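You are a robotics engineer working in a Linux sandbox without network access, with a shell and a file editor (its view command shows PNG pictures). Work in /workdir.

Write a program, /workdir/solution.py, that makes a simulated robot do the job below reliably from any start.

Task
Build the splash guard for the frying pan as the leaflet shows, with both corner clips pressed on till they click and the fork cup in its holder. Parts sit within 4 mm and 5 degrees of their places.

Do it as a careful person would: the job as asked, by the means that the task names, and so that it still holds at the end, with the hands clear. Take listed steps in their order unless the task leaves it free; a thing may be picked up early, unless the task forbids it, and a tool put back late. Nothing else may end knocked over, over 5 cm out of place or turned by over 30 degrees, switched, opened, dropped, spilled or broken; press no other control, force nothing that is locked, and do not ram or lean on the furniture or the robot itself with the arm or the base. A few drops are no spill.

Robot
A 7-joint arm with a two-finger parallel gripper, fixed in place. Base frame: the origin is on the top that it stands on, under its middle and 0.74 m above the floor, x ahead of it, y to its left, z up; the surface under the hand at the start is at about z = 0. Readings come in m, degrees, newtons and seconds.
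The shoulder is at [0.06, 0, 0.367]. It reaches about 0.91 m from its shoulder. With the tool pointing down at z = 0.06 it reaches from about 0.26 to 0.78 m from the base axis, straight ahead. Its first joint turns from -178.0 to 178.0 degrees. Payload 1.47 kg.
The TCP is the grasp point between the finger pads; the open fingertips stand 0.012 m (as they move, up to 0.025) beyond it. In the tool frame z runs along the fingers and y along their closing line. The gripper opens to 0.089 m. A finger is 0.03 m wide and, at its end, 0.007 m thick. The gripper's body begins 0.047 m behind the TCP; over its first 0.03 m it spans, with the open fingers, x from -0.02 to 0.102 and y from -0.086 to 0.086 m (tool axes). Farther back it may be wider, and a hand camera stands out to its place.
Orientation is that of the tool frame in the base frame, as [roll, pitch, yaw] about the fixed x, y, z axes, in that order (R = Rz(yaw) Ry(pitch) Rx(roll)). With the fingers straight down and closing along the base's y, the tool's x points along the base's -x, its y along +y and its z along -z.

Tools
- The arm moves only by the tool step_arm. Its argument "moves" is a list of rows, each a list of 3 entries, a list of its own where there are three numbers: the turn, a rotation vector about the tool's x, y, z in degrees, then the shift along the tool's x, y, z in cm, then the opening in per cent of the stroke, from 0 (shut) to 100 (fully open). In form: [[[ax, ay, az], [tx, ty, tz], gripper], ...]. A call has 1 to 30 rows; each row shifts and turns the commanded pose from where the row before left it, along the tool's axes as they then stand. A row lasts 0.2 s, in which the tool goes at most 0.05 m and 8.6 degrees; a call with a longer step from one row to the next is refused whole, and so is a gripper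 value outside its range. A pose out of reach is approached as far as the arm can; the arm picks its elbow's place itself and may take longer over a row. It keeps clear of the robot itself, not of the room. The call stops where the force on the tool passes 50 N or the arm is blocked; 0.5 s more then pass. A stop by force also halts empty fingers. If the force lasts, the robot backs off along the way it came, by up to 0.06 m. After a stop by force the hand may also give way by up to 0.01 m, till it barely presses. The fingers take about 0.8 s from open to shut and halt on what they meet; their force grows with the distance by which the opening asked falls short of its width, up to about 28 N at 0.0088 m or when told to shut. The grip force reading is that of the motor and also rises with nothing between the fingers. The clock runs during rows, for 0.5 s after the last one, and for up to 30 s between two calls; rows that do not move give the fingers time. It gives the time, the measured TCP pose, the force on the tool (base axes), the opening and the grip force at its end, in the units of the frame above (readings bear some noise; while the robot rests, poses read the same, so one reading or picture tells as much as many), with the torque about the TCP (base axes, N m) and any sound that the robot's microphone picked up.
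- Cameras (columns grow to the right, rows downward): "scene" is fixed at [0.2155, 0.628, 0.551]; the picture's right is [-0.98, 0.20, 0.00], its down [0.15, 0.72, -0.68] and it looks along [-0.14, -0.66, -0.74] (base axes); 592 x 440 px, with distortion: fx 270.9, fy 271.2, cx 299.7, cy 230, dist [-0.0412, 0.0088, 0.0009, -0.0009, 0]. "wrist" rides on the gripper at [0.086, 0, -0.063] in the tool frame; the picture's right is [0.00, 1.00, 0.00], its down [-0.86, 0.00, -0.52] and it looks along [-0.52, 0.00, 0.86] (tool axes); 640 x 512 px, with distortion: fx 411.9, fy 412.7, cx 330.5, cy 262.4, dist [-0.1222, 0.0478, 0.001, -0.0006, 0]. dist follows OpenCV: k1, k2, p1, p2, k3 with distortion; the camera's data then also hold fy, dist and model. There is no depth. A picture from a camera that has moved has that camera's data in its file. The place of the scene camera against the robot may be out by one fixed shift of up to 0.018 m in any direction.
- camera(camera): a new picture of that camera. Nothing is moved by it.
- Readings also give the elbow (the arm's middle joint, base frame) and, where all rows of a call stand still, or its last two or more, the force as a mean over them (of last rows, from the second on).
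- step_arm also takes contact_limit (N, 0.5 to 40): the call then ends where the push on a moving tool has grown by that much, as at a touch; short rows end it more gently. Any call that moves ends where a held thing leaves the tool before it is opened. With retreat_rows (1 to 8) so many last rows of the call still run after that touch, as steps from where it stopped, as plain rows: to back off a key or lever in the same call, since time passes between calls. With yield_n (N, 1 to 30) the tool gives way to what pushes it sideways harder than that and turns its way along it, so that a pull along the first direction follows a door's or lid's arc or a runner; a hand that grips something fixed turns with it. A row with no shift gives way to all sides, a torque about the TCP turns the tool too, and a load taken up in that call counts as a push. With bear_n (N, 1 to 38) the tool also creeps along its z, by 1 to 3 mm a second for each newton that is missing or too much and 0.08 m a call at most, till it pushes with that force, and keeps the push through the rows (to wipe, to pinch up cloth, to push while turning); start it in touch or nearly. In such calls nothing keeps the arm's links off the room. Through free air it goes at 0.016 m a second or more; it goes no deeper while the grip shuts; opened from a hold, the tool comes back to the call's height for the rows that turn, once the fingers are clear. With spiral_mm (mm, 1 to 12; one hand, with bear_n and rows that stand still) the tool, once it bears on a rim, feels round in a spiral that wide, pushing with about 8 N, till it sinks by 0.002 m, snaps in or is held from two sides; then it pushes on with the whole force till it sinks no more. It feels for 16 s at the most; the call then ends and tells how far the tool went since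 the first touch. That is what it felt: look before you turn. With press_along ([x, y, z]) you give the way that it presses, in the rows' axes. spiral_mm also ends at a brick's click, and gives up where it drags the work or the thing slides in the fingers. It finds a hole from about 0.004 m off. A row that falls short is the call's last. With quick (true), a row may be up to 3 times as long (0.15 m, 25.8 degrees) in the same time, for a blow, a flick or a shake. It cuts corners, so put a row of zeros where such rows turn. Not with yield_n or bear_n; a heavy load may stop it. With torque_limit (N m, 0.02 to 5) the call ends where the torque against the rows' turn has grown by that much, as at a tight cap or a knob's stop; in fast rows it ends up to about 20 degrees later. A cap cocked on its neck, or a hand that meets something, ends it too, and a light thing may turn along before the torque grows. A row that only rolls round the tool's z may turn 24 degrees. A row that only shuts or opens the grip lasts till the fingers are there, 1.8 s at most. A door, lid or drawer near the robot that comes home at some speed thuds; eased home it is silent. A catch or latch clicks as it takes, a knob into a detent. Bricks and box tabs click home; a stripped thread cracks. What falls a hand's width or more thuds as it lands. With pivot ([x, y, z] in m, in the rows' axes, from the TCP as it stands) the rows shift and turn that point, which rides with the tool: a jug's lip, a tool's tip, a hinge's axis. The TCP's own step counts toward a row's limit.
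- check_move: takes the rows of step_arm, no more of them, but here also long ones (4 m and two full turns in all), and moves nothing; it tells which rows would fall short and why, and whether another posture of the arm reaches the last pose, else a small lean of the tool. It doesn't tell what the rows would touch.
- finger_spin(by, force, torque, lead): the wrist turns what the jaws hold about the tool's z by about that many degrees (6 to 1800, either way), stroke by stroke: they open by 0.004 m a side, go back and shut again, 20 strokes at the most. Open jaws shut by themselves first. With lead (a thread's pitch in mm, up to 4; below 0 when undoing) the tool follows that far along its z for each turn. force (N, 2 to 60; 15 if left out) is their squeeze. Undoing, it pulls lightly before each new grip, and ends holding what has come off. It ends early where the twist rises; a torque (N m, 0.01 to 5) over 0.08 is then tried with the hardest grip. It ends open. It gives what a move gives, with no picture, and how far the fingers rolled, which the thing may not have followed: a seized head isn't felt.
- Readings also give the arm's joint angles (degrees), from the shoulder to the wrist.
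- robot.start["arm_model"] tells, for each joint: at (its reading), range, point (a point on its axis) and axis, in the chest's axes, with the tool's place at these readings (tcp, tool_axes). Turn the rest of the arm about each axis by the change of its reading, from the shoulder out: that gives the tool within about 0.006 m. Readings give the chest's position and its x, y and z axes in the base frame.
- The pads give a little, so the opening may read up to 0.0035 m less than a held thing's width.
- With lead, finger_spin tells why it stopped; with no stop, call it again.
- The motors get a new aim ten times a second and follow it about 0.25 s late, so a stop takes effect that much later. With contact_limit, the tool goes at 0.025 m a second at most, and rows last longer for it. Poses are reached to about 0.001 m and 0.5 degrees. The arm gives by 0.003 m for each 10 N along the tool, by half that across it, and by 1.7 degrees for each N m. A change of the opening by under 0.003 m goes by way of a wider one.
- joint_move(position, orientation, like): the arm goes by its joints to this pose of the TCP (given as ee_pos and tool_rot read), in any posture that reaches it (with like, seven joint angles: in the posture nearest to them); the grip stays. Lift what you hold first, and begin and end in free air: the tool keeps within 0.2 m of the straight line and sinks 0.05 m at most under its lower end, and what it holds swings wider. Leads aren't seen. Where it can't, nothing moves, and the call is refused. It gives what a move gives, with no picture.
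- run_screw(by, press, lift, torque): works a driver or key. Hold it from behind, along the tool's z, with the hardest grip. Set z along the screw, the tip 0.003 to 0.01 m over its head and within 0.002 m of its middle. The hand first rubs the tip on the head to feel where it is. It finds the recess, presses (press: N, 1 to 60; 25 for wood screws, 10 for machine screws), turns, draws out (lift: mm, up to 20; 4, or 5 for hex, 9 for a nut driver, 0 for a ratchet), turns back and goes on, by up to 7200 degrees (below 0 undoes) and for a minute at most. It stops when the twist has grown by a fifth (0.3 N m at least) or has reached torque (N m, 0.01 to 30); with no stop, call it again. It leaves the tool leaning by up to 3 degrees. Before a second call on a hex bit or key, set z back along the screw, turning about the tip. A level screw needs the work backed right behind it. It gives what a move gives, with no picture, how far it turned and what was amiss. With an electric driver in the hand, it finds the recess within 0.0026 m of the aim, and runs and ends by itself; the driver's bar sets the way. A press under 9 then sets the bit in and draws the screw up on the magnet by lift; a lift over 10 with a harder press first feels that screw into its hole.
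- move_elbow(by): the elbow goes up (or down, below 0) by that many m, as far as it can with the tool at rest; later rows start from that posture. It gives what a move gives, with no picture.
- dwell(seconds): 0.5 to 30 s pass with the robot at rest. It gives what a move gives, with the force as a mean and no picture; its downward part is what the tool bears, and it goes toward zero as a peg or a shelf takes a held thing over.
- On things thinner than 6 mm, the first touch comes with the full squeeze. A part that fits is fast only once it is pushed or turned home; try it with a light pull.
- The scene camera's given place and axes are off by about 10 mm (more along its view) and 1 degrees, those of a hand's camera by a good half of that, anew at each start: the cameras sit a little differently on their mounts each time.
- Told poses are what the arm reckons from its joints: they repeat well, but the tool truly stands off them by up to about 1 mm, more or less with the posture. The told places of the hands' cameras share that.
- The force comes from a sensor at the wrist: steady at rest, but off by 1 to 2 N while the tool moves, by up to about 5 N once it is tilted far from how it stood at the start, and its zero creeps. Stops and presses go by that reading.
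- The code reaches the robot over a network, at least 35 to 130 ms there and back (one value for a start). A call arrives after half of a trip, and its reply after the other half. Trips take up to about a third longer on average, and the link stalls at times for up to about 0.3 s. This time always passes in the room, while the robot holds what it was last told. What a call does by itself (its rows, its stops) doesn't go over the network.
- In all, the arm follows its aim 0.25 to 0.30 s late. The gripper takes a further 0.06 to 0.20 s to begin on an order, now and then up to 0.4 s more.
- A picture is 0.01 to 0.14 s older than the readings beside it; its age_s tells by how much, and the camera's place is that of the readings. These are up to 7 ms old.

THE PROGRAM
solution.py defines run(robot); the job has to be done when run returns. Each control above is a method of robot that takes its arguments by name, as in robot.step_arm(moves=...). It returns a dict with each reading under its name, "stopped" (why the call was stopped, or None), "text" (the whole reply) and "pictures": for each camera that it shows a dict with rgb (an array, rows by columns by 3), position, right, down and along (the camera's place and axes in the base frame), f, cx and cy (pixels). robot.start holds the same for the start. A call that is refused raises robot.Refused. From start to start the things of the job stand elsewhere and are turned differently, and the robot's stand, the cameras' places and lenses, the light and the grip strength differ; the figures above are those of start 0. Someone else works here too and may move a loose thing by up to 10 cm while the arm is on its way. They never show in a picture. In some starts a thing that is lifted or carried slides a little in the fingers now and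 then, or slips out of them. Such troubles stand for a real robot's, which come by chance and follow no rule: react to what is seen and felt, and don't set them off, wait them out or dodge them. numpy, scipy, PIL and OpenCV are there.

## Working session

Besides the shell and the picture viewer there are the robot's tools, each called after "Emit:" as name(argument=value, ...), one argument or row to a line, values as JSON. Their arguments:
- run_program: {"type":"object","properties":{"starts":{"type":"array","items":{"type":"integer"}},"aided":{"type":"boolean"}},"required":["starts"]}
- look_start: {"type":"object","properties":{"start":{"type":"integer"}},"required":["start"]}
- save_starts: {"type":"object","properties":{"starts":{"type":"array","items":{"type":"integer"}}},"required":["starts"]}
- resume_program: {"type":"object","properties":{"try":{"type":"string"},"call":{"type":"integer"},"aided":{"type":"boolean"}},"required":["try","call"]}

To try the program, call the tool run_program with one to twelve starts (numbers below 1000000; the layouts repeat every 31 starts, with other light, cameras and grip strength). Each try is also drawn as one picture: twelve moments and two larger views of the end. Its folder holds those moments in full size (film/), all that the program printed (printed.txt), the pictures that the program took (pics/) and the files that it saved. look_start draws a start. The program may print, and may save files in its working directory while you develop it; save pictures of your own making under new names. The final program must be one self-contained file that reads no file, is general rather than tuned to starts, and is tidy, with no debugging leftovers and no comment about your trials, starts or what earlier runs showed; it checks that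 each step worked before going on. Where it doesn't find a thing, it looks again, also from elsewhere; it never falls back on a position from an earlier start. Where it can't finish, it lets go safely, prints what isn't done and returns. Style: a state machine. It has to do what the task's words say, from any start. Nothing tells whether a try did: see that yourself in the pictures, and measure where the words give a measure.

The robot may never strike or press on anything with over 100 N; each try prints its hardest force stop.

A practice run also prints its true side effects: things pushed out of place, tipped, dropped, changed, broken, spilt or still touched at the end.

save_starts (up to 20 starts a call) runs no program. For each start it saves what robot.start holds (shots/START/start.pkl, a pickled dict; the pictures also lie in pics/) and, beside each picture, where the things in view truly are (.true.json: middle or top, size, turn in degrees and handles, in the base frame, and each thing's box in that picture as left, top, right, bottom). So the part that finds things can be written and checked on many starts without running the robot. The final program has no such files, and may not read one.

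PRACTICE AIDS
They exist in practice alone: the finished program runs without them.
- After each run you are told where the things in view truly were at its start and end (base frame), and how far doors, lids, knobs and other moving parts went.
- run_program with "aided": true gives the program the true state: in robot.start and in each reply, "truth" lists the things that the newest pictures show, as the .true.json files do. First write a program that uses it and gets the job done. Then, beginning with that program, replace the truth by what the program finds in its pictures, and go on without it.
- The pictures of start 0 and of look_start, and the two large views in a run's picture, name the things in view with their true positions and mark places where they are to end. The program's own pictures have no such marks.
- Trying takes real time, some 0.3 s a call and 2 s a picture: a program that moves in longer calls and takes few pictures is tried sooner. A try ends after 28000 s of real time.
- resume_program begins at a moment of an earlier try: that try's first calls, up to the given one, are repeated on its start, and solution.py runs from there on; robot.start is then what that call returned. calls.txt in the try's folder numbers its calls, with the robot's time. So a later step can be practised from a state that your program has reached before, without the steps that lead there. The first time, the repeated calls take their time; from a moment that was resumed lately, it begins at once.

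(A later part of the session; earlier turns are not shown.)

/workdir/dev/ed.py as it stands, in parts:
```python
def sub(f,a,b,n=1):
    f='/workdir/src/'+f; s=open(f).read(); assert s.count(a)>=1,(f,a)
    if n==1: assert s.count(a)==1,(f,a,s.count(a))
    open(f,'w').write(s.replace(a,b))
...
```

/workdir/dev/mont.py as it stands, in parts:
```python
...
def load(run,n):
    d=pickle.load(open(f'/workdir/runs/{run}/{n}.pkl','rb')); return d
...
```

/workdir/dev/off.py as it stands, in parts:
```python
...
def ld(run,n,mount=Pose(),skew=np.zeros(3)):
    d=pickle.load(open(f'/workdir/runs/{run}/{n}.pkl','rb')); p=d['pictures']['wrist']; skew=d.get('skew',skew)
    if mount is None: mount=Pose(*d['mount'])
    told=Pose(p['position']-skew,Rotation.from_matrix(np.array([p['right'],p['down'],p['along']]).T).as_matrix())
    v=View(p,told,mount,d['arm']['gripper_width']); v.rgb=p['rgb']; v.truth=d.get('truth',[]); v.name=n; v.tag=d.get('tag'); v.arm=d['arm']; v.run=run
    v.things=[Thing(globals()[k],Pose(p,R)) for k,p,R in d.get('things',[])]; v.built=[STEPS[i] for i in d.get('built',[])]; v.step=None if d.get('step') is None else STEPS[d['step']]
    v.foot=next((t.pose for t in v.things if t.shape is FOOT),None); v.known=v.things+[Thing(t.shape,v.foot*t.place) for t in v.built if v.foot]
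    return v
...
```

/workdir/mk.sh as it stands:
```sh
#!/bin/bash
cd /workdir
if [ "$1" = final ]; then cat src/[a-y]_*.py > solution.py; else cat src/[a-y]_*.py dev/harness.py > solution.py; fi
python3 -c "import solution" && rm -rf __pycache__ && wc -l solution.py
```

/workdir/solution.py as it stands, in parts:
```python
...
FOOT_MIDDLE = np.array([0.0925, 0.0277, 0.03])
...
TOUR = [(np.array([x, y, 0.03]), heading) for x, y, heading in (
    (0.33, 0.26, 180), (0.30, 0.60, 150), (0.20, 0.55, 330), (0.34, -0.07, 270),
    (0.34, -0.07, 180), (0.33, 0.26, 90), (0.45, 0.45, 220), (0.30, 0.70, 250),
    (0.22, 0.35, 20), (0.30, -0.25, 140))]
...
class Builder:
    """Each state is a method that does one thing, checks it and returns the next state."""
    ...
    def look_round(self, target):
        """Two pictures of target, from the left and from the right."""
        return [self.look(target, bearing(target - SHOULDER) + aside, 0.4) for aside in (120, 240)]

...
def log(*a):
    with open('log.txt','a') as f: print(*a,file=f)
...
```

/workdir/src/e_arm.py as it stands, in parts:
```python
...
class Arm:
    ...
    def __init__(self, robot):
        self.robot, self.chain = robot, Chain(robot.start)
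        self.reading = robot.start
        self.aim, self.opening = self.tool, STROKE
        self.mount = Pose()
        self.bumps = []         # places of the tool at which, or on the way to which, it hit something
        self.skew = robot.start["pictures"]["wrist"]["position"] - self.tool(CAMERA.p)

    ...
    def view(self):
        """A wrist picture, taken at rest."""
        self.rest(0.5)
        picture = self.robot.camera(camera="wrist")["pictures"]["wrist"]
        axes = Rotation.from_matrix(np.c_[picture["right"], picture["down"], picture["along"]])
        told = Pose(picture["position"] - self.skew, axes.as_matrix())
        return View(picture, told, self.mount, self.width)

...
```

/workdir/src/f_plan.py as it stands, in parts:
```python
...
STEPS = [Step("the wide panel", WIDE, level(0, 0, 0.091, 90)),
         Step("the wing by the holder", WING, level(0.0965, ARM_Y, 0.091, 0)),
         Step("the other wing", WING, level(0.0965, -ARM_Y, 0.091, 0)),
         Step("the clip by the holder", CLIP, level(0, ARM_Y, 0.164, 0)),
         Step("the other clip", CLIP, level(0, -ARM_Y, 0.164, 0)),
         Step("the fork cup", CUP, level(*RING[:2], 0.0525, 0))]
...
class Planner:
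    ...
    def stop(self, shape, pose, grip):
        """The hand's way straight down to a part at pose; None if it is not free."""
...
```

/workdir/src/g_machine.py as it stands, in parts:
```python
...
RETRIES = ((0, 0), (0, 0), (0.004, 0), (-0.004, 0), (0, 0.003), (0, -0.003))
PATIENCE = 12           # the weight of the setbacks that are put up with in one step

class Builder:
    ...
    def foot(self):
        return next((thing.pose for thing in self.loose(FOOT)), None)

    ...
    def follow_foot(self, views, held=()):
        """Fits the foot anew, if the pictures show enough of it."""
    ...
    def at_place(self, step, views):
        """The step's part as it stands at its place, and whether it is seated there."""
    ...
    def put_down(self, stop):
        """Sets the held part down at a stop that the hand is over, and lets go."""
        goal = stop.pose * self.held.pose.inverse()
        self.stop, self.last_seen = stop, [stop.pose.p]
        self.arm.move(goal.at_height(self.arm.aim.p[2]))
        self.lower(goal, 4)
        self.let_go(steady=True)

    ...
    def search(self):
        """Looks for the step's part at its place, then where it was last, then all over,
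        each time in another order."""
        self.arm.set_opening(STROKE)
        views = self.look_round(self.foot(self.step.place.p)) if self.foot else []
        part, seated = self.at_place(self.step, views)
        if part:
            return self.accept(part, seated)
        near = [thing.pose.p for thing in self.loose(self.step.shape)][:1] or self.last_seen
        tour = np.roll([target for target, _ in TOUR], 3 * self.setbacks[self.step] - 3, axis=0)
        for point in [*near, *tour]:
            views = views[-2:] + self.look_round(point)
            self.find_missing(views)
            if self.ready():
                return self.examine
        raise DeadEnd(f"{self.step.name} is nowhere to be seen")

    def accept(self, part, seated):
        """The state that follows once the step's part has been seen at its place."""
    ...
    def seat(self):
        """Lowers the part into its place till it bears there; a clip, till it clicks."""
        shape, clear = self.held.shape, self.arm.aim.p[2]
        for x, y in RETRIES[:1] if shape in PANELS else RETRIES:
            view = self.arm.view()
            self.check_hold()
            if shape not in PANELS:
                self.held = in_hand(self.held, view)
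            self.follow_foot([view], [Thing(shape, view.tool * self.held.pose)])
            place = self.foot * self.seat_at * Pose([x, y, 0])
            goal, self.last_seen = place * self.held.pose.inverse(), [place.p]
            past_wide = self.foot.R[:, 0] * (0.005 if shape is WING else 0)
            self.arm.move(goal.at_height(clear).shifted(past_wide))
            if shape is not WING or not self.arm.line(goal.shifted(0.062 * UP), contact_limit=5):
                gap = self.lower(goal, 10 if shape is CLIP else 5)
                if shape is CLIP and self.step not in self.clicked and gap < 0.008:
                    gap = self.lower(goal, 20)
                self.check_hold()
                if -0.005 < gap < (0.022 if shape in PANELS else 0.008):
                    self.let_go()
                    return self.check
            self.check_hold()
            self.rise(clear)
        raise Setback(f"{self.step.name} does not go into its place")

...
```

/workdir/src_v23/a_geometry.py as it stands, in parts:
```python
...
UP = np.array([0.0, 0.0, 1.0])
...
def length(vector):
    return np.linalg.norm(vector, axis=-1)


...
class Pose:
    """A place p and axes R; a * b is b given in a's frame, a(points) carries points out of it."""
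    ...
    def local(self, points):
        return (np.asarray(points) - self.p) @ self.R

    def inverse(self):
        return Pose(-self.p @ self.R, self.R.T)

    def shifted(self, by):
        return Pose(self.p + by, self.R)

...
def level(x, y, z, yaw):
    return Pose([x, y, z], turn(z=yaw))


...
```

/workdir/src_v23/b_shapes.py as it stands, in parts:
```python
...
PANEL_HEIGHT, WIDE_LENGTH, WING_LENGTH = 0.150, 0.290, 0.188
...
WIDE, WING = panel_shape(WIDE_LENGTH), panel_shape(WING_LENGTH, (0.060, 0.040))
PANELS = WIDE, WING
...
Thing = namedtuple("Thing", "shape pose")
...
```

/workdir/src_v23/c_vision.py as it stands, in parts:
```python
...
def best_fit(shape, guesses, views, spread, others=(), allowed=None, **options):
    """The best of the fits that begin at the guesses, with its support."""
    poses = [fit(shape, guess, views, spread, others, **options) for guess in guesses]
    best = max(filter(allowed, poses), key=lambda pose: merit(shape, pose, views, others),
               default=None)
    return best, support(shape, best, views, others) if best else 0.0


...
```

```bash
cd /workdir && cat > dev/t17.py <<'E'
exec(open('/workdir/dev/off.py').read())
rows=pickle.load(open('/workdir/dev/pstat.pkl','rb'))
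# relative error across the slot, before and after the refit
for kind in ('wide','wing'):
    E=[]
    for r in rows:
        if kind not in r[2]: continue
        try: v=pickle.load(open(f'/workdir/runs/{r[0]}/{r[1]}.pkl','rb'))
        except Exception: continue
        f=[R for k,p,R in v.get('things',[]) if k=='FOOT']
        if not f or abs(r[6][2])>20: continue
        R=f[0][:2,:2]; post=(r[5][:2]-r[6][:2])@R; pre=post+r[3]@R; E.append(np.r_[pre,post])
    E=np.array(E); print(kind,len(E),'pre x,y post x,y rms',np.sqrt((E**2).mean(0)),'max',np.abs(E).max(0))
def panel_in_hand(held,view):
    shape,tool=held.shape,view.tool
    guesses=[(tool*held.pose).shifted(-UP*slide) for slide in np.arange(0,.046,.0075)]
    pose,share=best_fit(shape,guesses,[view],[1e-4,0.001,0.006,0.3,0.3,0.5],radii=(10,5,3,2),axes=tool.R)
    return pose,share
out=[]
for r in rows[::-1]:
    if int(r[0][:3])<14 or (abs(r[6][2])<4.5 and len(out)%1==0 and hash(r[0]+r[1])%3): continue
    try: v=ld(r[0],r[1],None)
    except Exception: continue
    shape=WIDE if 'wide' in r[2] else WING; T=[t for t in v.truth if ('wide' if shape is WIDE else 'wing') in t['name'] and t['centre'][2]>.2]
    if not T or not v.foot: continue
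    c=np.array(T[0]['centre']); est=c-r[6]/1000; R=(v.foot*v.step.place).R
    tool=v.tool; n=tool.R[:,1]*np.sign(tool.R[:,1]@R[:,1]); x=np.cross(n,UP); x/=length(x); R=np.c_[x,n,np.cross(x,n)]
    p=tool(tool.local(est)*[1,0,1])
    held=Thing(shape,tool.inverse()*Pose(p,R)); t0=time.time()
    pose,share=panel_in_hand(held,v); e=(c-pose.p)*1000; out.append(e[2])
    if abs(r[6][2])>4.5 or abs(e[2])>4: print(r[0],r[1],r[2][:12],'slide',r[6][2],'err',e,'share %.2f'%share,'%.1fs'%(time.time()-t0))
print(len(out),np.mean(out),np.std(out))
E
PYTHONHASHSEED=1 python3 dev/t17.py
```

```text
wide 90 pre x,y post x,y rms [0.83 0.91 1.19 1.04] max [3.96 2.36 4.3  2.44]
wing 177 pre x,y post x,y rms [1.02 0.91 0.92 0.75] max [3.81 2.41 4.2  1.97]
024_start246 v10 the wide pan slide -40.4 err [-0.87 -1.91  0.79] share 0.88 0.0s
024_start245 v10 the wide pan slide 0.9 err [-0.3   0.01 11.77] share 1.00 0.0s
024_start244 v14 the wing by  slide -0.3 err [-0.76  0.09  6.66] share 0.96 0.0s
024_start243 v14 the wing by  slide -0.5 err [ 0.76 -0.76 10.25] share 1.00 0.0s
024_start241 v14 the wing by  slide -0.7 err [ 0.09 -0.06 12.37] share 0.97 0.0s
024_start240 v18 the other wi slide -39.8 err [1.9  1.79 5.32] share 0.99 0.0s
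024_start240 v14 the wing by  slide -0.0 err [0.6  0.31 5.88] share 1.00 0.0s
024_start240 v10 the wide pan slide -0.1 err [ 1.38 -0.5   7.57] share 0.95 0.0s
024_start239 v10 the wide pan slide -0.5 err [-0.41  0.19 48.31] share 0.99 0.0s
024_start237 v17 the wide pan slide -0.1 err [-1.09 -0.19 22.15] share 0.88 0.0s
023_start234 v24 the other wi slide -1.7 err [1.37 1.54 5.24] share 0.90 0.0s
023_start231 v18 the other wi slide -0.3 err [ 0.4  -0.89 43.89] share 0.75 0.0s
023_start231 v14 the wing by  slide -0.6 err [0.22 0.27 9.9 ] share 0.75 0.0s
023_start231 v10 the wide pan slide -0.0 err [-0.76  0.05  4.93] share 1.00 0.0s
023_start229 v10 the wide pan slide 0.0 err [-1.08 -0.5  48.01] share 0.72 0.0s
023_start227 v18 the other wi slide -0.3 err [ 0.2  -0.12  4.11] share 0.94 0.0s
023_start227 v14 the wing by  slide -5.1 err [-0.19 -0.87  6.34] share 0.88 0.0s
023_start227 v10 the wide pan slide -0.1 err [-0.16  0.1   5.16] share 1.00 0.0s
023_start226 v14 the wing by  slide -1.8 err [ 0.3   0.03 16.38] share 1.00 0.0s
023_start226 v10 the wide pan slide -5.0 err [0.19 0.75 3.08] share 0.98 0.0s
020_start221 v18 the other wi slide 0.1 err [-1.49  0.07  4.5 ] share 0.97 0.0s
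020_start221 v14 the wing by  slide -0.1 err [-1.39 -0.12  4.43] share 0.89 0.0s
020_start219 v18 the other wi slide -0.7 err [0.42 0.26 9.24] share 0.97 0.0s
020_start217 v18 the other wi slide -8.5 err [-0.4  -0.26 -9.48] share 0.96 0.0s
020_start217 v14 the wing by  slide -4.8 err [ 0.9  -0.48 -6.31] share 0.96 0.0s
020_start217 v10 the wide pan slide -0.8 err [-0.03  0.29 17.3 ] share 0.68 0.0s
020_start215 v10 the wide pan slide 0.5 err [ 0.27 -0.1  18.03] share 0.94 0.0s
020_start213 v24 the other wi slide -0.3 err [-1.16 -0.1   4.16] share 1.00 0.0s
020_start213 v20 the wing by  slide -0.4 err [-1.44 -0.44  4.  ] share 0.96 0.0s
020_start213 v10 the wide pan slide -0.3 err [ -1.01   0.05 -11.03] share 1.00 0.0s
020_start212 v10 the wide pan slide 0.6 err [-0.12  0.34 10.84] share 0.68 0.0s
019_start210 v18 the other wi slide 0.2 err [0.1  0.18 5.53] share 0.99 0.1s
019_start210 v10 the wide pan slide -18.4 err [-0.22  1.11 -2.87] share 1.00 0.0s
019_start209 v14 the wing by  slide -0.1 err [ 0.09  0.5  10.09] share 0.96 0.0s
019_start208 v10 the wide pan slide -8.4 err [ 0.77 -0.18  1.8 ] share 1.00 0.0s
019_start207 v18 the other wi slide -0.3 err [ 0.45  0.33 19.69] share 0.88 0.0s
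019_start206 v14 the wing by  slide -0.4 err [-1.3  -0.85  6.67] share 0.98 0.0s
019_start204 v10 the wide pan slide -38.8 err [-0.23  0.29  6.01] share 0.97 0.0s
019_start203 v10 the wide pan slide -6.2 err [-0.74  0.49 13.79] share 0.96 0.0s
018_start49 v21 the wing by  slide -1.2 err [0.62 0.14 4.7 ] share 1.00 0.0s
018_start49 v14 the wing by  slide -39.3 err [ 1.07  1.58 -3.27] share 0.99 0.0s
018_start42 v10 the wide pan slide -0.9 err [-1.52  0.02 47.12] share 0.96 0.0s
018_start40 v14 the wing by  slide 0.0 err [1.07 1.93 5.03] share 0.73 0.0s
016_start42 v10 the wide pan slide -0.3 err [-1.21 -0.07 48.12] share 0.98 0.0s
016_start38 v10 the wide pan slide -6.4 err [-1.07 -0.29 -2.86] share 1.00 0.0s
015_start22 v10 the wide pan slide -6.0 err [-0.12  0.29 35.66] share 0.93 0.0s
014_start30 v10 the wide pan slide -1.6 err [ 0.01  0.5  34.67] share 1.00 0.0s
014_start23 v10 the wide pan slide 0.2 err [-0.67 -0.1  32.27] share 1.00 0.0s
014_start18 v21 the wing by  slide -34.4 err [-0.99  1.41  9.39] share 0.95 0.0s
014_start18 v14 the wing by  slide -36.9 err [-0.02  0.2  -6.04] share 1.00 0.0s
014_start18 v10 the wide pan slide 0.6 err [ 0.01 -1.53 17.16] share 0.96 0.0s
014_start17 v10 the wide pan slide -1.0 err [-1.05  0.71 38.93] share 0.97 0.0s
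98 6.740935181473351 12.740777275503685
```

```bash
cd /workdir && cat > dev/tmp.py <<'E'
exec(open('/workdir/dev/off.py').read())
rows=pickle.load(open('/workdir/dev/pstat.pkl','rb'))
for kind,ax in (('wide',0),('wing',1)):
    E=[]
    for r in rows:
        if kind not in r[2]: continue
        try: v=pickle.load(open(f'/workdir/runs/{r[0]}/{r[1]}.pkl','rb'))
        except Exception: continue
        f=[R for k,p,R in v.get('things',[]) if k=='FOOT']
        if not f or abs(r[6][2])>20: continue
        R=f[0][:2,:2]; post=(r[5][:2]-r[6][:2])@R; pre=post+r[3]@R; E.append((max(abs(pre[ax]),abs(post[ax])),r[0],r[1],pre,post,r[6][:2]@R,r[7]))
    for e in sorted(E,key=lambda e:-e[0])[:9]: print(kind,e[1],e[2],'pre',e[3],'post',e[4],'held',e[5],'gap',e[6])
    P=np.array([e[3][ax] for e in E]); Q=np.array([e[4][ax] for e in E])
    for w in (0,.25,.5,.75,1): m=P*(1-w)+Q*w; print('   w',w,'rms %.2f max %.2f'%(np.sqrt((m**2).mean()),np.abs(m).max()))
E
python3 dev/tmp.py; grep -h "mount" runs/023_start225/log.txt runs/024_*/log.txt | cut -c1-90
```

```text
wide 024_start237 v10 pre [-0.67 -0.14] post [-4.3  1.3] held [0.3 0.6] gap 52.5
wide 024_start237 v17 pre [-3.96  0.01] post [-2.2   0.19] held [ 0.6 -0.2] gap 1.8
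wide 020_start212 v10 pre [-0.4   2.36] post [-3.17  2.29] held [-0.31 -0.08] gap 0.2
wide 018_start49 v10 pre [ 0.9  -0.87] post [2.88 1.34] held [-0.37  0.62] gap 1.4
wide 015_start25 v10 pre [-0.78 -0.98] post [-2.62 -0.78] held [-0.14 -0.69] gap 1.0
wide 014_start17 v10 pre [-1.34 -0.93] post [-2.52 -0.94] held [ 1.28 -0.73] gap 1.1
wide 023_start225 v10 pre [-1.66 -1.52] post [-2.38 -2.44] held [-0.35 -0.54] gap 1.5
wide 019_start207 v10 pre [ 0.52 -1.56] post [2.19 0.37] held [ 0.02 -0.41] gap 1.0
wide 023_start228 v10 pre [-0.82 -0.25] post [-1.99 -0.45] held [-0.88 -0.72] gap 0.5
   w 0 rms 0.83 max 3.96
   w 0.25 rms 0.85 max 3.52
   w 0.5 rms 0.92 max 3.08
   w 0.75 rms 1.04 max 3.39
   w 1 rms 1.19 max 4.30
wing 016_start42 v14 pre [ 0.43 -2.41] post [ 0.31 -0.59] held [-1.1  -0.02] gap 0.8
wing 014_start18 v38 pre [-0.44  2.29] post [1.27 1.13] held [-0.23 -0.49] gap 0.1
wing 023_start225 v18 pre [-0.98 -2.28] post [-0.72 -1.97] held [-1.48 -0.34] gap 0.9
wing 023_start225 v14 pre [-0.13 -2.27] post [ 0.06 -1.7 ] held [-2.51 -1.05] gap 1.2
wing 015_start26 v18 pre [-1.32  2.12] post [-1.7  1.9] held [ 0.39 -0.12] gap 1.0
wing 023_start233 v18 pre [0.42 2.11] post [0.63 1.24] held [ 0.58 -0.26] gap 0.3
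wing 019_start207 v14 pre [2.21 1.97] post [0.19 0.06] held [-0.38 -0.84] gap 0.4
wing 020_start214 v18 pre [-0.76 -0.47] post [-0.49 -1.8 ] held [ 0.5 -0.2] gap 0.5
wing 023_start224 v18 pre [ 0.3  -1.18] post [ 0.03 -1.8 ] held [-0.81  0.39] gap 0.7
   w 0 rms 0.91 max 2.41
   w 0.25 rms 0.82 max 2.21
   w 0.5 rms 0.76 max 2.13
   w 0.75 rms 0.74 max 2.05
   w 1 rms 0.75 max 1.97
   mount [ -1.254  -7.148 -11.97 ] [ 0.152 -0.436 -0.186] skew [0.511 0.71  0.15 ] ['foot'
   mount [-3.55  -3.07   1.619] [ 0.226 -0.167  0.584] skew [ 0.089 -0.6   -0.15 ] ['foot'
   mount [0.951 2.252 0.011] [-0.587 -0.497  0.354] skew [-0.1 -0.8  0.3] ['foot', 'leafle
   mount [-4.585 -1.631 -4.247] [ 0.128 -0.201 -0.147] skew [0.899 0.799 0.1  ] ['foot', '
   mount [-4.264 -0.014 -0.406] [0.64  0.087 0.355] skew [ 1.  -1.1  0.1] ['foot', 'leafle
   mount [-1.115 -7.271  2.808] [0.412 0.218 0.012] skew [-0.511 -0.9   -0.15 ] ['foot', '
   mount [ 3.269 -0.924 -8.521] [-0.446 -0.069 -0.629] skew [-0.789  1.14   0.25 ] ['foot'
   mount [-0.389  6.416 -0.226] [ 0.275 -0.262 -0.898] skew [-0.2 -0.7 -0.1] ['foot', 'lea
   mount [ 3.232 -1.567  4.338] [-0.244 -0.104  0.191] skew [ 0.8   0.35 -0.1 ] ['foot', '
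   mount [ 3.35  -0.074  4.945] [ 0.308 -0.44  -0.146] skew [0.1 0.7 0.1] ['foot', 'leafle
   mount [  1.592  -1.258 -11.479] [0.906 0.824 0.549] skew [ 0.8  -0.75 -0.1 ] ['foot', '
   mount [ 0.928 -1.033  1.689] [0.357 0.592 0.283] skew [-1.     0.811 -0.1  ] ['foot', '
   mount [ 3.198 -0.647 -2.353] [-0.052 -0.176  0.162] skew [ 0.5   -1.311  0.3  ] ['foot'
```

```bash
cd /workdir && cat > dev/tmp.py <<'E'
exec(open('/workdir/dev/ed.py').read())
sub('g_machine.py','''            self.follow_foot([view], [Thing(shape, view.tool * self.held.pose)])
''','''            if shape is not WIDE:       # which hides the foot's back bar
                self.follow_foot([view], [Thing(shape, view.tool * self.held.pose)])
''')
sub('g_machine.py','(0.022 if shape in PANELS else 0.008)','(IN_JAWS if shape in PANELS else 0.008)')
sub('g_machine.py','''PATIENCE = 12 ''','''IN_JAWS = 0.043         # stopped this far over its seat, a panel is between the jaws or has slid
PATIENCE = 12 ''')
sub('g_machine.py','''        part, seated = self.at_place(self.step, views)
        if part:
            return self.accept(part, seated)
''','''        if self.foot:
            self.follow_foot(views)
        part, seated = self.at_place(self.step, views)
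        if part:
            return self.accept(part, seated)
''')
sub('g_machine.py','''        goal = stop.pose * self.held.pose.inverse()
        self.stop, self.last_seen = stop, [stop.pose.p]
''','''        pose = stop.pose
        if self.held.shape in PANELS:
            pose = level(*pose([0, 0, -PANEL_HEIGHT / 2])[:2], pose.p[2], pose.yaw)
        goal = pose * self.held.pose.inverse()
        self.stop, self.last_seen = stop, [pose.p]
''')
sub('g_machine.py','"""Sets the held part down at a stop that the hand is over, and lets go."""','"""Sets the held part down at a stop that the hand is over, a panel upright, and lets go."""')
sub('e_arm.py','# places of the tool at which, or on the way to which, it hit something','# where the tool was, and was going, when it hit something')
E
python3 dev/tmp.py; awk 'length>100{print FILENAME": "FNR": "length}' src/*.py; python3 dev/sc.py 024; cat dev/drops.py; grep -n "seat \|joint_move" runs/024_start246/calls.txt | sed -n 8,16p
```

```text
024_start236 OK  1/0 1/0 1/0 1/0 1/0 1/0
024_start237 OK  1/0 1/0 1/0 1/0 1/0 1/0
024_start238 BAD 2/1 1/0 0/0 2/1 4/1 1/0
024_start239 OK  1/0 1/1 3/0 0/0 2/0 2/0
024_start240 OK  1/0 1/0 2/0 1/1 2/0 1/0
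024_start241 OK  1/0 1/0 1/0 1/0 1/1 2/0
024_start242 OK  2/0 1/0 2/0 1/0 2/0 1/0
024_start243 OK  1/0 1/0 1/0 1/0 2/0 1/0
024_start244 OK  1/0 1/0 2/0 1/0 2/0 1/0
024_start245 OK  1/0 1/0 3/0 0/0 1/0 2/0
024_start246 BAD 988/90 362/4 96/4 369/39 622/39 138/0
024_start247 OK  2/0 1/0 1/0 2/0 2/0 1/0

_carry=Builder.carry; DROPPED=set(); RNG=None
def carry(self):
    global RNG
    if RNG is None: RNG=np.random.default_rng(int(abs(self.arm.mount.p[0])*1e7))
    if self.step.shape in DROP and self.step not in DROPPED:
        DROPPED.add(self.step); h=RNG.uniform(.06,.19); log('   DROP test at',round(h,2))
        goal=self.arm.aim.shifted(h*UP); self.arm.line(goal,.1)
        if self.holding():
            self.arm.set_opening(self.arm.width+.006); self.arm.set_opening(0)
        self.check_hold()
    return _carry(self)
carry.__name__='carry'; Builder.carry=carry
23:23 35.3 s joint_move
26:26 52.5 s joint_move
29:29 56.2 s joint_move
37:37 75.9 s joint_move
44:44 90.7 s joint_move
48:48 97.2 s joint_move
51:51 101.4 s joint_move
54:54 106.0 s joint_move
57:57 110.3 s joint_move
```

```bash
cd /workdir && cat dev/sc.py; tail -9 runs/024_start238/log.txt | cut -c1-150; grep -n "clip" runs/024_start238/log.txt | grep "at_place\|plan" | cut -c1-140; grep -A3 "seat.*clip" runs/024_start238/log.txt | cut -c1-170
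cat > dev/sc2.py <<'E'
exec(open('/workdir/dev/off.py').read())
E=[]
for run in sorted(glob.glob('/workdir/runs/0*')):
    name=run.split('/')[-1]
    if name[:3] not in sys.argv[1:] or 'is built' not in open(run+'/printed.txt').read(): continue
    ds=[pickle.load(open(f,'rb')) for f in sorted(glob.glob(run+'/v*.pkl'),key=lambda f:int(f.split('/v')[-1][:-4]))]
    yaw=np.degrees(np.angle(np.mean([np.exp(1j*np.radians(Pose(p,R).yaw)) for d in ds[8:9]+ds[-1:] for k,p,R in d['things'] if k=='FOOT'])))
    T={}
    for d in ds[-3:]:
        for t in d['truth']: T[t['name'],tuple(t['centre'])]=t
    c=next(t['centre'] for t in T.values() if 'foot' in t['name']); foot=level(c[0],c[1],0,yaw)*Pose([-.0925,-.0277,0])
    row=[]
    for st,k in zip(STEPS,('wide','wing','wing','corner','corner','cup')):
        P=[foot.local(t['centre'])-st.place.p for t in T.values() if k in t['name']]
        row.append(min(P,key=length)*1000)
    E.append(row)
    if max(length(r) for r in row)>2.7: print(name,*[r.round(1) for r in row])
E=np.array(E); print(len(E)); print('mean',E.mean(0).round(1).tolist()); print('std',E.std(0).round(1).tolist()); print('max',length(E).max(0))
E
python3 dev/sc2.py 013 014 015 016 018 019 020 023 024
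```

```text
exec(open('/workdir/dev/off.py').read())
# true end state of aided runs: worst offset of each part from its place (mm), tilt (deg)
NM={WIDE:'wide guard panel',WING:'guard wing',CLIP:'corner clip',CUP:'fork cup'}
for d in sorted(glob.glob('/workdir/runs/%s_start*'%sys.argv[1])):
    fs=sorted(glob.glob(d+'/v*.pkl'),key=lambda f:int(f.split('/v')[-1][:-4]))[-3:]
    T=[t for f in fs for t in pickle.load(open(f,'rb'))['truth']]
    F=[t for t in T if 'foot' in t['name']]
    if not F: print(d[14:],'no foot'); continue
    foot=level(*F[-1]['centre'][:2],0,F[-1]['yaw']-90)*Pose([-.0925,-.0277,0]); out=[]; ok=True
    for s in STEPS:
        p=(foot*s.place); c=[t for t in T if t['name']==NM[s.shape]]
        if not c: out.append('-'); ok=False; continue
        t=min(c,key=lambda t:length(t['centre']-p.p)); e=length(t['centre']-p.p)*1000
        dy=0 if s.shape is CUP else wrap(t['yaw']-p.yaw-(180 if s.shape is WING else 0),{WIDE:180,WING:360,CLIP:90}[s.shape])
        out.append('%.0f/%d'%(e,max(t['tilt'],abs(dy)))); ok&=e<4 and max(t['tilt'],abs(dy))<5
    print(d[14:],'OK ' if ok else 'BAD',' '.join(out))
   at_place the fork cup True [0.074 0.357 0.121] [ 0. -0. -0.] 0.98 true-est[-0.4 0.4 0.4] tilt 0/0
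 381.9 inspect  v39 
   foot [-0.541  0.229] 0.05 true-est[-0.0 -0.3 0.0] tilt 0/0
   at_place the wide panel True [-0.961  0.827  0.547] [-1.1  0.  -0.1] 0.96 true-est[0.4 0.0 -0.5] tilt 1/1
   at_place the wing by the holder True [-0.512  0.298  0.056] [-0.  -0.   0.1] 0.95 true-est[0.3 -0.8 -0.1] tilt 0/0
   at_place the other wing True [ 0.135 -0.2    0.476] [-0.2 -0.   0. ] 0.94 true-est[-0.4 -1.0 -0.5] tilt 0/0
   at_place the clip by the holder True [-2.444 -0.199  0.749] [-0.  -0.1 -0.1] 0.89 true-est[0.4 0.1 -0.7] tilt 0/1
   at_place the other clip True [-2.888  0.299  0.881] [-0.  -0.1 -0.1] 0.84 true-est[-0.6 0.1 -0.9] tilt 0/1
   at_place the fork cup True [0.183 0.213 0.186] [0. 0. 0.] 0.97 true-est[0.1 0.1 0.3] tilt 0/0
47: 193.4 plan     v20 the clip by the holder
58:   at_place the clip by the holder True [-0.275 -0.112  0.613] [-0.1 -0.  -0.1] 0.93 true-est[-0.2 -0.3 -0.6] tilt 0/0
60: 226.9 plan     v24 the other clip
70:   at_place the other clip none
73: 302.7 plan     v31 the other clip
84:   at_place the other clip True [-1.976 -0.209  0.182] [ 0. -0.  0.] 0.82 true-est[-0.4 1.1 -0.2] tilt 0/1
103:   at_place the clip by the holder True [-2.444 -0.199  0.749] [-0.  -0.1 -0.1] 0.89 true-est[0.4 0.1 -0.7] tilt 0/1
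104:   at_place the other clip True [-2.888  0.299  0.881] [-0.  -0.1 -0.1] 0.84 true-est[-0.6 0.1 -0.9] tilt 0/1
 216.1 seat     v22 the clip by the holder
   foot [0.949 0.298] -0.09 true-est[-0.1 0.1 0.0] tilt 0/0 | held [ 0.3 -0.3 -0.8] [ 0.  0. -0.] true-est[-0.2 -0.0 -0.8] tilt 0/0
   lower gap 1.0 xy [0.121 0.722] F [-0.7, -0.5, 1.0] snap stopped in row 5: the force on the tool chang
 225.8 check    v23 the clip by the holder
--
 326.0 seat     v33 the other clip
   foot [ 0.413 -0.075] -0.08 true-est[-0.4 0.2 0.0] tilt 0/0 | held [ 0.5 -0.4 -0.4] [ 0.   0.1 -0. ] true-est[0.1 0.7 -1.4] tilt 0/0
   lower gap 0.5 xy [-0.026  1.488] F [0.0, 0.0, 1.3] snap stopped in row 5: the force on the tool chang
 334.7 check    v34 the other clip
019_start202 [1.1 1.3 0. ] [ 1.5 -0.3  0. ] [-0.4  0.4  0. ] [2.6 1.  0. ] [0.7 1.6 0. ] [ 1.5 -1.3  0.5]
023_start230 [-0.4  0.2  0. ] [ 0.8 -0.3  0. ] [-0.3  0.4  0. ] [-2.   0.6  0. ] [-2.9  0.3  0. ] [ 1.7 -0.9  0.5]
024_start238 [-1.3 -0.7  0. ] [-0.2  0.8  0. ] [ 1.  -0.3  0. ] [-3.  0.  0.] [-3.1 -0.4  0. ] [-0.4  0.3  0.5]
70
mean [[0.6, 0.5, -0.0], [0.9, 0.2, -0.0], [0.6, 0.2, -0.0], [0.7, 0.5, 0.0], [0.3, 0.5, -0.0], [0.4, -0.1, 0.5]]
std [[0.5, 0.9, 0.0], [0.6, 0.5, 0.0], [0.8, 0.5, 0.0], [0.8, 0.9, 0.1], [0.8, 0.9, 0.0], [0.7, 0.7, 0.0]]
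max [2.29 2.06 2.13 3.01 3.09 2.01]
```

```bash
cd /workdir && ./mk.sh && cat >> solution.py <<'E'

_survey=Builder.survey
def survey(self):
    nxt=_survey(self)
    if self.foot(FOOT_MIDDLE)[1]>.29:
        for point,_ in TOUR:
            self.look_round(point); log('   tour',point,self.arm.tool.p,self.arm.reading['elbow'])
        for y in (-.15,-.28):
            self.look_round(np.array([.4,y,.02])); self.look_round(np.array([.2,y,.02]))
        return None
    return nxt
survey.__name__='survey'; Builder.survey=survey
E
```

```text
1751 solution.py
```

Emit:
run_program(
  starts=[246,240,237,224,227,5,21],
  aided=true,
)

```text
start 246: the program ran to its end; ended at 616 s after 308 calls; force stops 0; side effects: none; picture: runs/025_start246/film.png
truly, at the start (base frame, m): splash guard foot middle [0.301, 0.232, 0.033], turned 90.0 degrees; wide guard panel middle [0.327, -0.125, 0.083], turned -3.0 degrees; guard wing middle [0.331, -0.07, 0.083], turned 177.0 degrees; guard wing middle [0.334, -0.015, 0.083], turned 177.0 degrees; fork cup middle [0.466, 0.447, 0.043], turned -132.0 degrees; corner clip middle [0.346, 0.714, 0.012], turned -148.0 degrees; corner clip middle [0.272, 0.669, 0.012], turned -51.0 degrees; teal clip board middle [0.32, 0.508, 0.004], turned 90.0 degrees; splash guard leaflet middle [-0.069, 0.482, 0.133], turned 87.0 degrees
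truly, at the end (base frame, m): splash guard foot middle [0.301, 0.232, 0.033], turned 90.0 degrees; wide guard panel middle [0.209, 0.205, 0.091], turned 90.0 degrees; guard wing middle [0.307, 0.07, 0.091], turned -180.0 degrees; guard wing middle [0.305, 0.34, 0.091], turned -180.0 degrees; fork cup middle [0.344, 0.383, 0.053], turned -161.0 degrees; corner clip middle [0.208, 0.34, 0.164], turned -180.0 degrees; corner clip middle [0.21, 0.07, 0.164], turned 91.0 degrees
carry: the held thing left the tool; the commanded pose is now the measured one
carry: the clip by the holder has slipped out of the fingers
carry: the clip by the holder has slipped out of the fingers
approach: the other clip is not where it was
The splash guard is built.

start 240: the program ran to its end; ended at 501 s after 259 calls; force stops 0; side effects: none; picture: runs/025_start240/film.png
truly, at the start (base frame, m): splash guard foot middle [0.306, 0.279, 0.033], turned 90.0 degrees; wide guard panel middle [0.326, -0.063, 0.083], turned -3.0 degrees; guard wing middle [0.329, -0.008, 0.083], turned 177.0 degrees; guard wing middle [0.332, 0.047, 0.083], turned 177.0 degrees; fork cup middle [0.408, 0.646, 0.046], turned 156.0 degrees; corner clip middle [0.467, 0.564, 0.012], turned -110.0 degrees; corner clip middle [0.452, 0.217, 0.012], turned 4.0 degrees; slotted panel board middle [0.329, -0.01, 0.019], turned 87.0 degrees
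truly, at the end (base frame, m): splash guard foot middle [0.306, 0.279, 0.033], turned 90.0 degrees; wide guard panel middle [0.214, 0.252, 0.091], turned 90.0 degrees; guard wing middle [0.312, 0.117, 0.091], turned -180.0 degrees; guard wing middle [0.311, 0.387, 0.091], turned -180.0 degrees; fork cup middle [0.349, 0.431, 0.053], turned 114.0 degrees; corner clip middle [0.215, 0.117, 0.164], turned 1.0 degrees; corner clip middle [0.214, 0.387, 0.164], turned 90.0 degrees
carry: the wide panel has slipped out of the fingers
carry: the wing by the holder has slipped out of the fingers
carry: the wing by the holder has slipped out of the fingers
grip: the fork cup is not where it was
The splash guard is built.

start 237: the program ran to its end; ended at 355 s after 183 calls; force stops 0; side effects: none; picture: runs/025_start237/film.png
truly, at the start (base frame, m): splash guard foot middle [0.35, 0.278, 0.033], turned 90.0 degrees; wide guard panel middle [0.363, -0.075, 0.083], turned -1.0 degrees; guard wing middle [0.364, -0.02, 0.083], turned 179.0 degrees; guard wing middle [0.366, 0.035, 0.083], turned 179.0 degrees; fork cup middle [0.245, 0.56, 0.046], turned 19.0 degrees; corner clip middle [0.499, 0.194, 0.012], turned 5.0 degrees; corner clip middle [0.269, 0.724, 0.012], turned -71.0 degrees; splash guard leaflet middle [0.002, 0.515, 0.133], turned 79.0 degrees; teal clip board middle [0.375, 0.555, 0.004], turned 97.0 degrees
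truly, at the end (base frame, m): splash guard foot middle [0.35, 0.278, 0.033], turned 90.0 degrees; wide guard panel middle [0.258, 0.252, 0.091], turned 90.0 degrees; guard wing middle [0.355, 0.116, 0.091], turned 180.0 degrees; guard wing middle [0.355, 0.386, 0.091], turned 180.0 degrees; fork cup middle [0.394, 0.429, 0.053], turned 45.0 degrees; corner clip middle [0.258, 0.387, 0.164], turned -1.0 degrees; corner clip middle [0.257, 0.117, 0.164], turned 0.0 degrees
carry: the fork cup has slipped out of the fingers
The splash guard is built.

start 224: the program ran to its end; ended at 191 s after 112 calls; force stops 0; side effects: none; picture: runs/025_start224/film.png
truly, at the start (base frame, m): splash guard foot middle [0.296, 0.332, 0.033], turned 89.0 degrees; wide guard panel middle [0.345, -0.045, 0.083], turned 8.0 degrees; guard wing middle [0.337, 0.009, 0.083], turned -172.0 degrees; guard wing middle [0.33, 0.064, 0.083], turned -172.0 degrees; fork cup middle [0.347, 0.734, 0.043], turned -38.0 degrees; corner clip middle [0.455, 0.352, 0.012], turned -86.0 degrees; corner clip middle [0.446, 0.549, 0.012], turned 139.0 degrees; slotted panel board middle [0.338, 0.007, 0.019], turned 98.0 degrees
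truly, at the end (base frame, m): splash guard foot middle [0.296, 0.332, 0.033], turned 89.0 degrees; wide guard panel middle [0.345, -0.045, 0.083], turned 8.0 degrees; guard wing middle [0.337, 0.009, 0.083], turned -172.0 degrees; guard wing middle [0.33, 0.064, 0.083], turned -172.0 degrees; fork cup middle [0.347, 0.734, 0.043], turned -38.0 degrees; corner clip middle [0.455, 0.352, 0.012], turned -86.0 degrees; corner clip middle [0.446, 0.549, 0.012], turned 139.0 degrees; slotted panel board middle [0.338, 0.007, 0.019], turned 98.0 degrees
Not done: the wide panel, the wing by the holder, the other wing, the clip by the holder, the other clip, the fork cup

start 227: the program ran to its end; ended at 199 s after 112 calls; force stops 0; side effects: none; picture: runs/025_start227/film.png
truly, at the start (base frame, m): splash guard foot middle [0.3, 0.328, 0.033], turned 90.0 degrees; wide guard panel middle [0.309, -0.047, 0.083], turned -7.0 degrees; guard wing middle [0.315, 0.008, 0.083], turned 173.0 degrees; guard wing middle [0.321, 0.063, 0.083], turned 173.0 degrees; fork cup middle [0.19, 0.74, 0.043], turned 137.0 degrees; corner clip middle [0.463, 0.425, 0.012], turned 47.0 degrees; corner clip middle [0.478, 0.5, 0.012], turned -92.0 degrees; teal clip board middle [0.292, 0.614, 0.004], turned 104.0 degrees; slotted panel board middle [0.315, 0.006, 0.019], turned 83.0 degrees
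truly, at the end (base frame, m): splash guard foot middle [0.3, 0.328, 0.033], turned 90.0 degrees; wide guard panel middle [0.309, -0.047, 0.083], turned -7.0 degrees; guard wing middle [0.315, 0.008, 0.083], turned 173.0 degrees; guard wing middle [0.321, 0.063, 0.083], turned 173.0 degrees; fork cup middle [0.19, 0.74, 0.043], turned 137.0 degrees; corner clip middle [0.463, 0.425, 0.012], turned 47.0 degrees; corner clip middle [0.478, 0.5, 0.012], turned -92.0 degrees; slotted panel board middle [0.315, 0.006, 0.019], turned 83.0 degrees
Not done: the wide panel, the wing by the holder, the other wing, the clip by the holder, the other clip, the fork cup

start 5: the program ran to its end; ended at 200 s after 112 calls; force stops 0; side effects: none; picture: runs/025_start5/film.png
truly, at the start (base frame, m): splash guard foot middle [0.296, 0.322, 0.033], turned 91.0 degrees; wide guard panel middle [0.323, -0.032, 0.083], turned 3.0 degrees; guard wing middle [0.32, 0.023, 0.083], turned -177.0 degrees; guard wing middle [0.316, 0.078, 0.083], turned -177.0 degrees; fork cup middle [0.385, 0.608, 0.051], turned -130.0 degrees; corner clip middle [0.163, 0.638, 0.012], turned 111.0 degrees; corner clip middle [0.471, 0.462, 0.012], turned -121.0 degrees; slotted panel board middle [0.32, 0.02, 0.019], turned 93.0 degrees; teal clip board middle [0.324, 0.603, 0.004], turned 91.0 degrees
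truly, at the end (base frame, m): splash guard foot middle [0.296, 0.322, 0.033], turned 91.0 degrees; wide guard panel middle [0.323, -0.032, 0.083], turned 3.0 degrees; guard wing middle [0.32, 0.023, 0.083], turned -177.0 degrees; guard wing middle [0.316, 0.078, 0.083], turned -177.0 degrees; fork cup middle [0.385, 0.608, 0.051], turned -130.0 degrees; corner clip middle [0.163, 0.638, 0.012], turned 111.0 degrees; corner clip middle [0.471, 0.462, 0.012], turned -121.0 degrees; slotted panel board middle [0.32, 0.02, 0.019], turned 93.0 degrees
Not done: the wide panel, the wing by the holder, the other wing, the clip by the holder, the other clip, the fork cup

start 21: the program ran to its end; ended at 191 s after 114 calls; force stops 0; side effects: none; picture: runs/025_start21/film.png
truly, at the start (base frame, m): splash guard foot middle [0.352, 0.298, 0.033], turned -17.0 degrees; wide guard panel middle [0.323, -0.013, 0.083], turned 0.0 degrees; guard wing middle [0.323, 0.042, 0.083], turned -180.0 degrees; guard wing middle [0.323, 0.097, 0.083], turned -180.0 degrees; fork cup middle [0.453, 0.592, 0.043], turned -133.0 degrees; corner clip middle [0.328, 0.502, 0.012], turned 90.0 degrees; corner clip middle [0.44, 0.711, 0.012], turned 176.0 degrees; teal clip board middle [0.298, 0.61, 0.004], turned 95.0 degrees; splash guard leaflet middle [-0.032, 0.575, 0.133], turned 95.0 degrees
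truly, at the end (base frame, m): splash guard foot middle [0.352, 0.298, 0.033], turned -17.0 degrees; wide guard panel middle [0.323, -0.013, 0.083], turned 0.0 degrees; guard wing middle [0.323, 0.042, 0.083], turned -180.0 degrees; guard wing middle [0.323, 0.097, 0.083], turned -180.0 degrees; fork cup middle [0.453, 0.592, 0.043], turned -133.0 degrees; corner clip middle [0.328, 0.502, 0.012], turned 90.0 degrees; corner clip middle [0.44, 0.711, 0.012], turned 176.0 degrees; slotted panel board middle [0.323, 0.039, 0.019], turned 90.0 degrees
Not done: the wide panel, the wing by the holder, the other wing, the clip by the holder, the other clip, the fork cup
```

```bash
cd /workdir && ./mk.sh && cp -r src src_v25
```

```text
1751 solution.py
```

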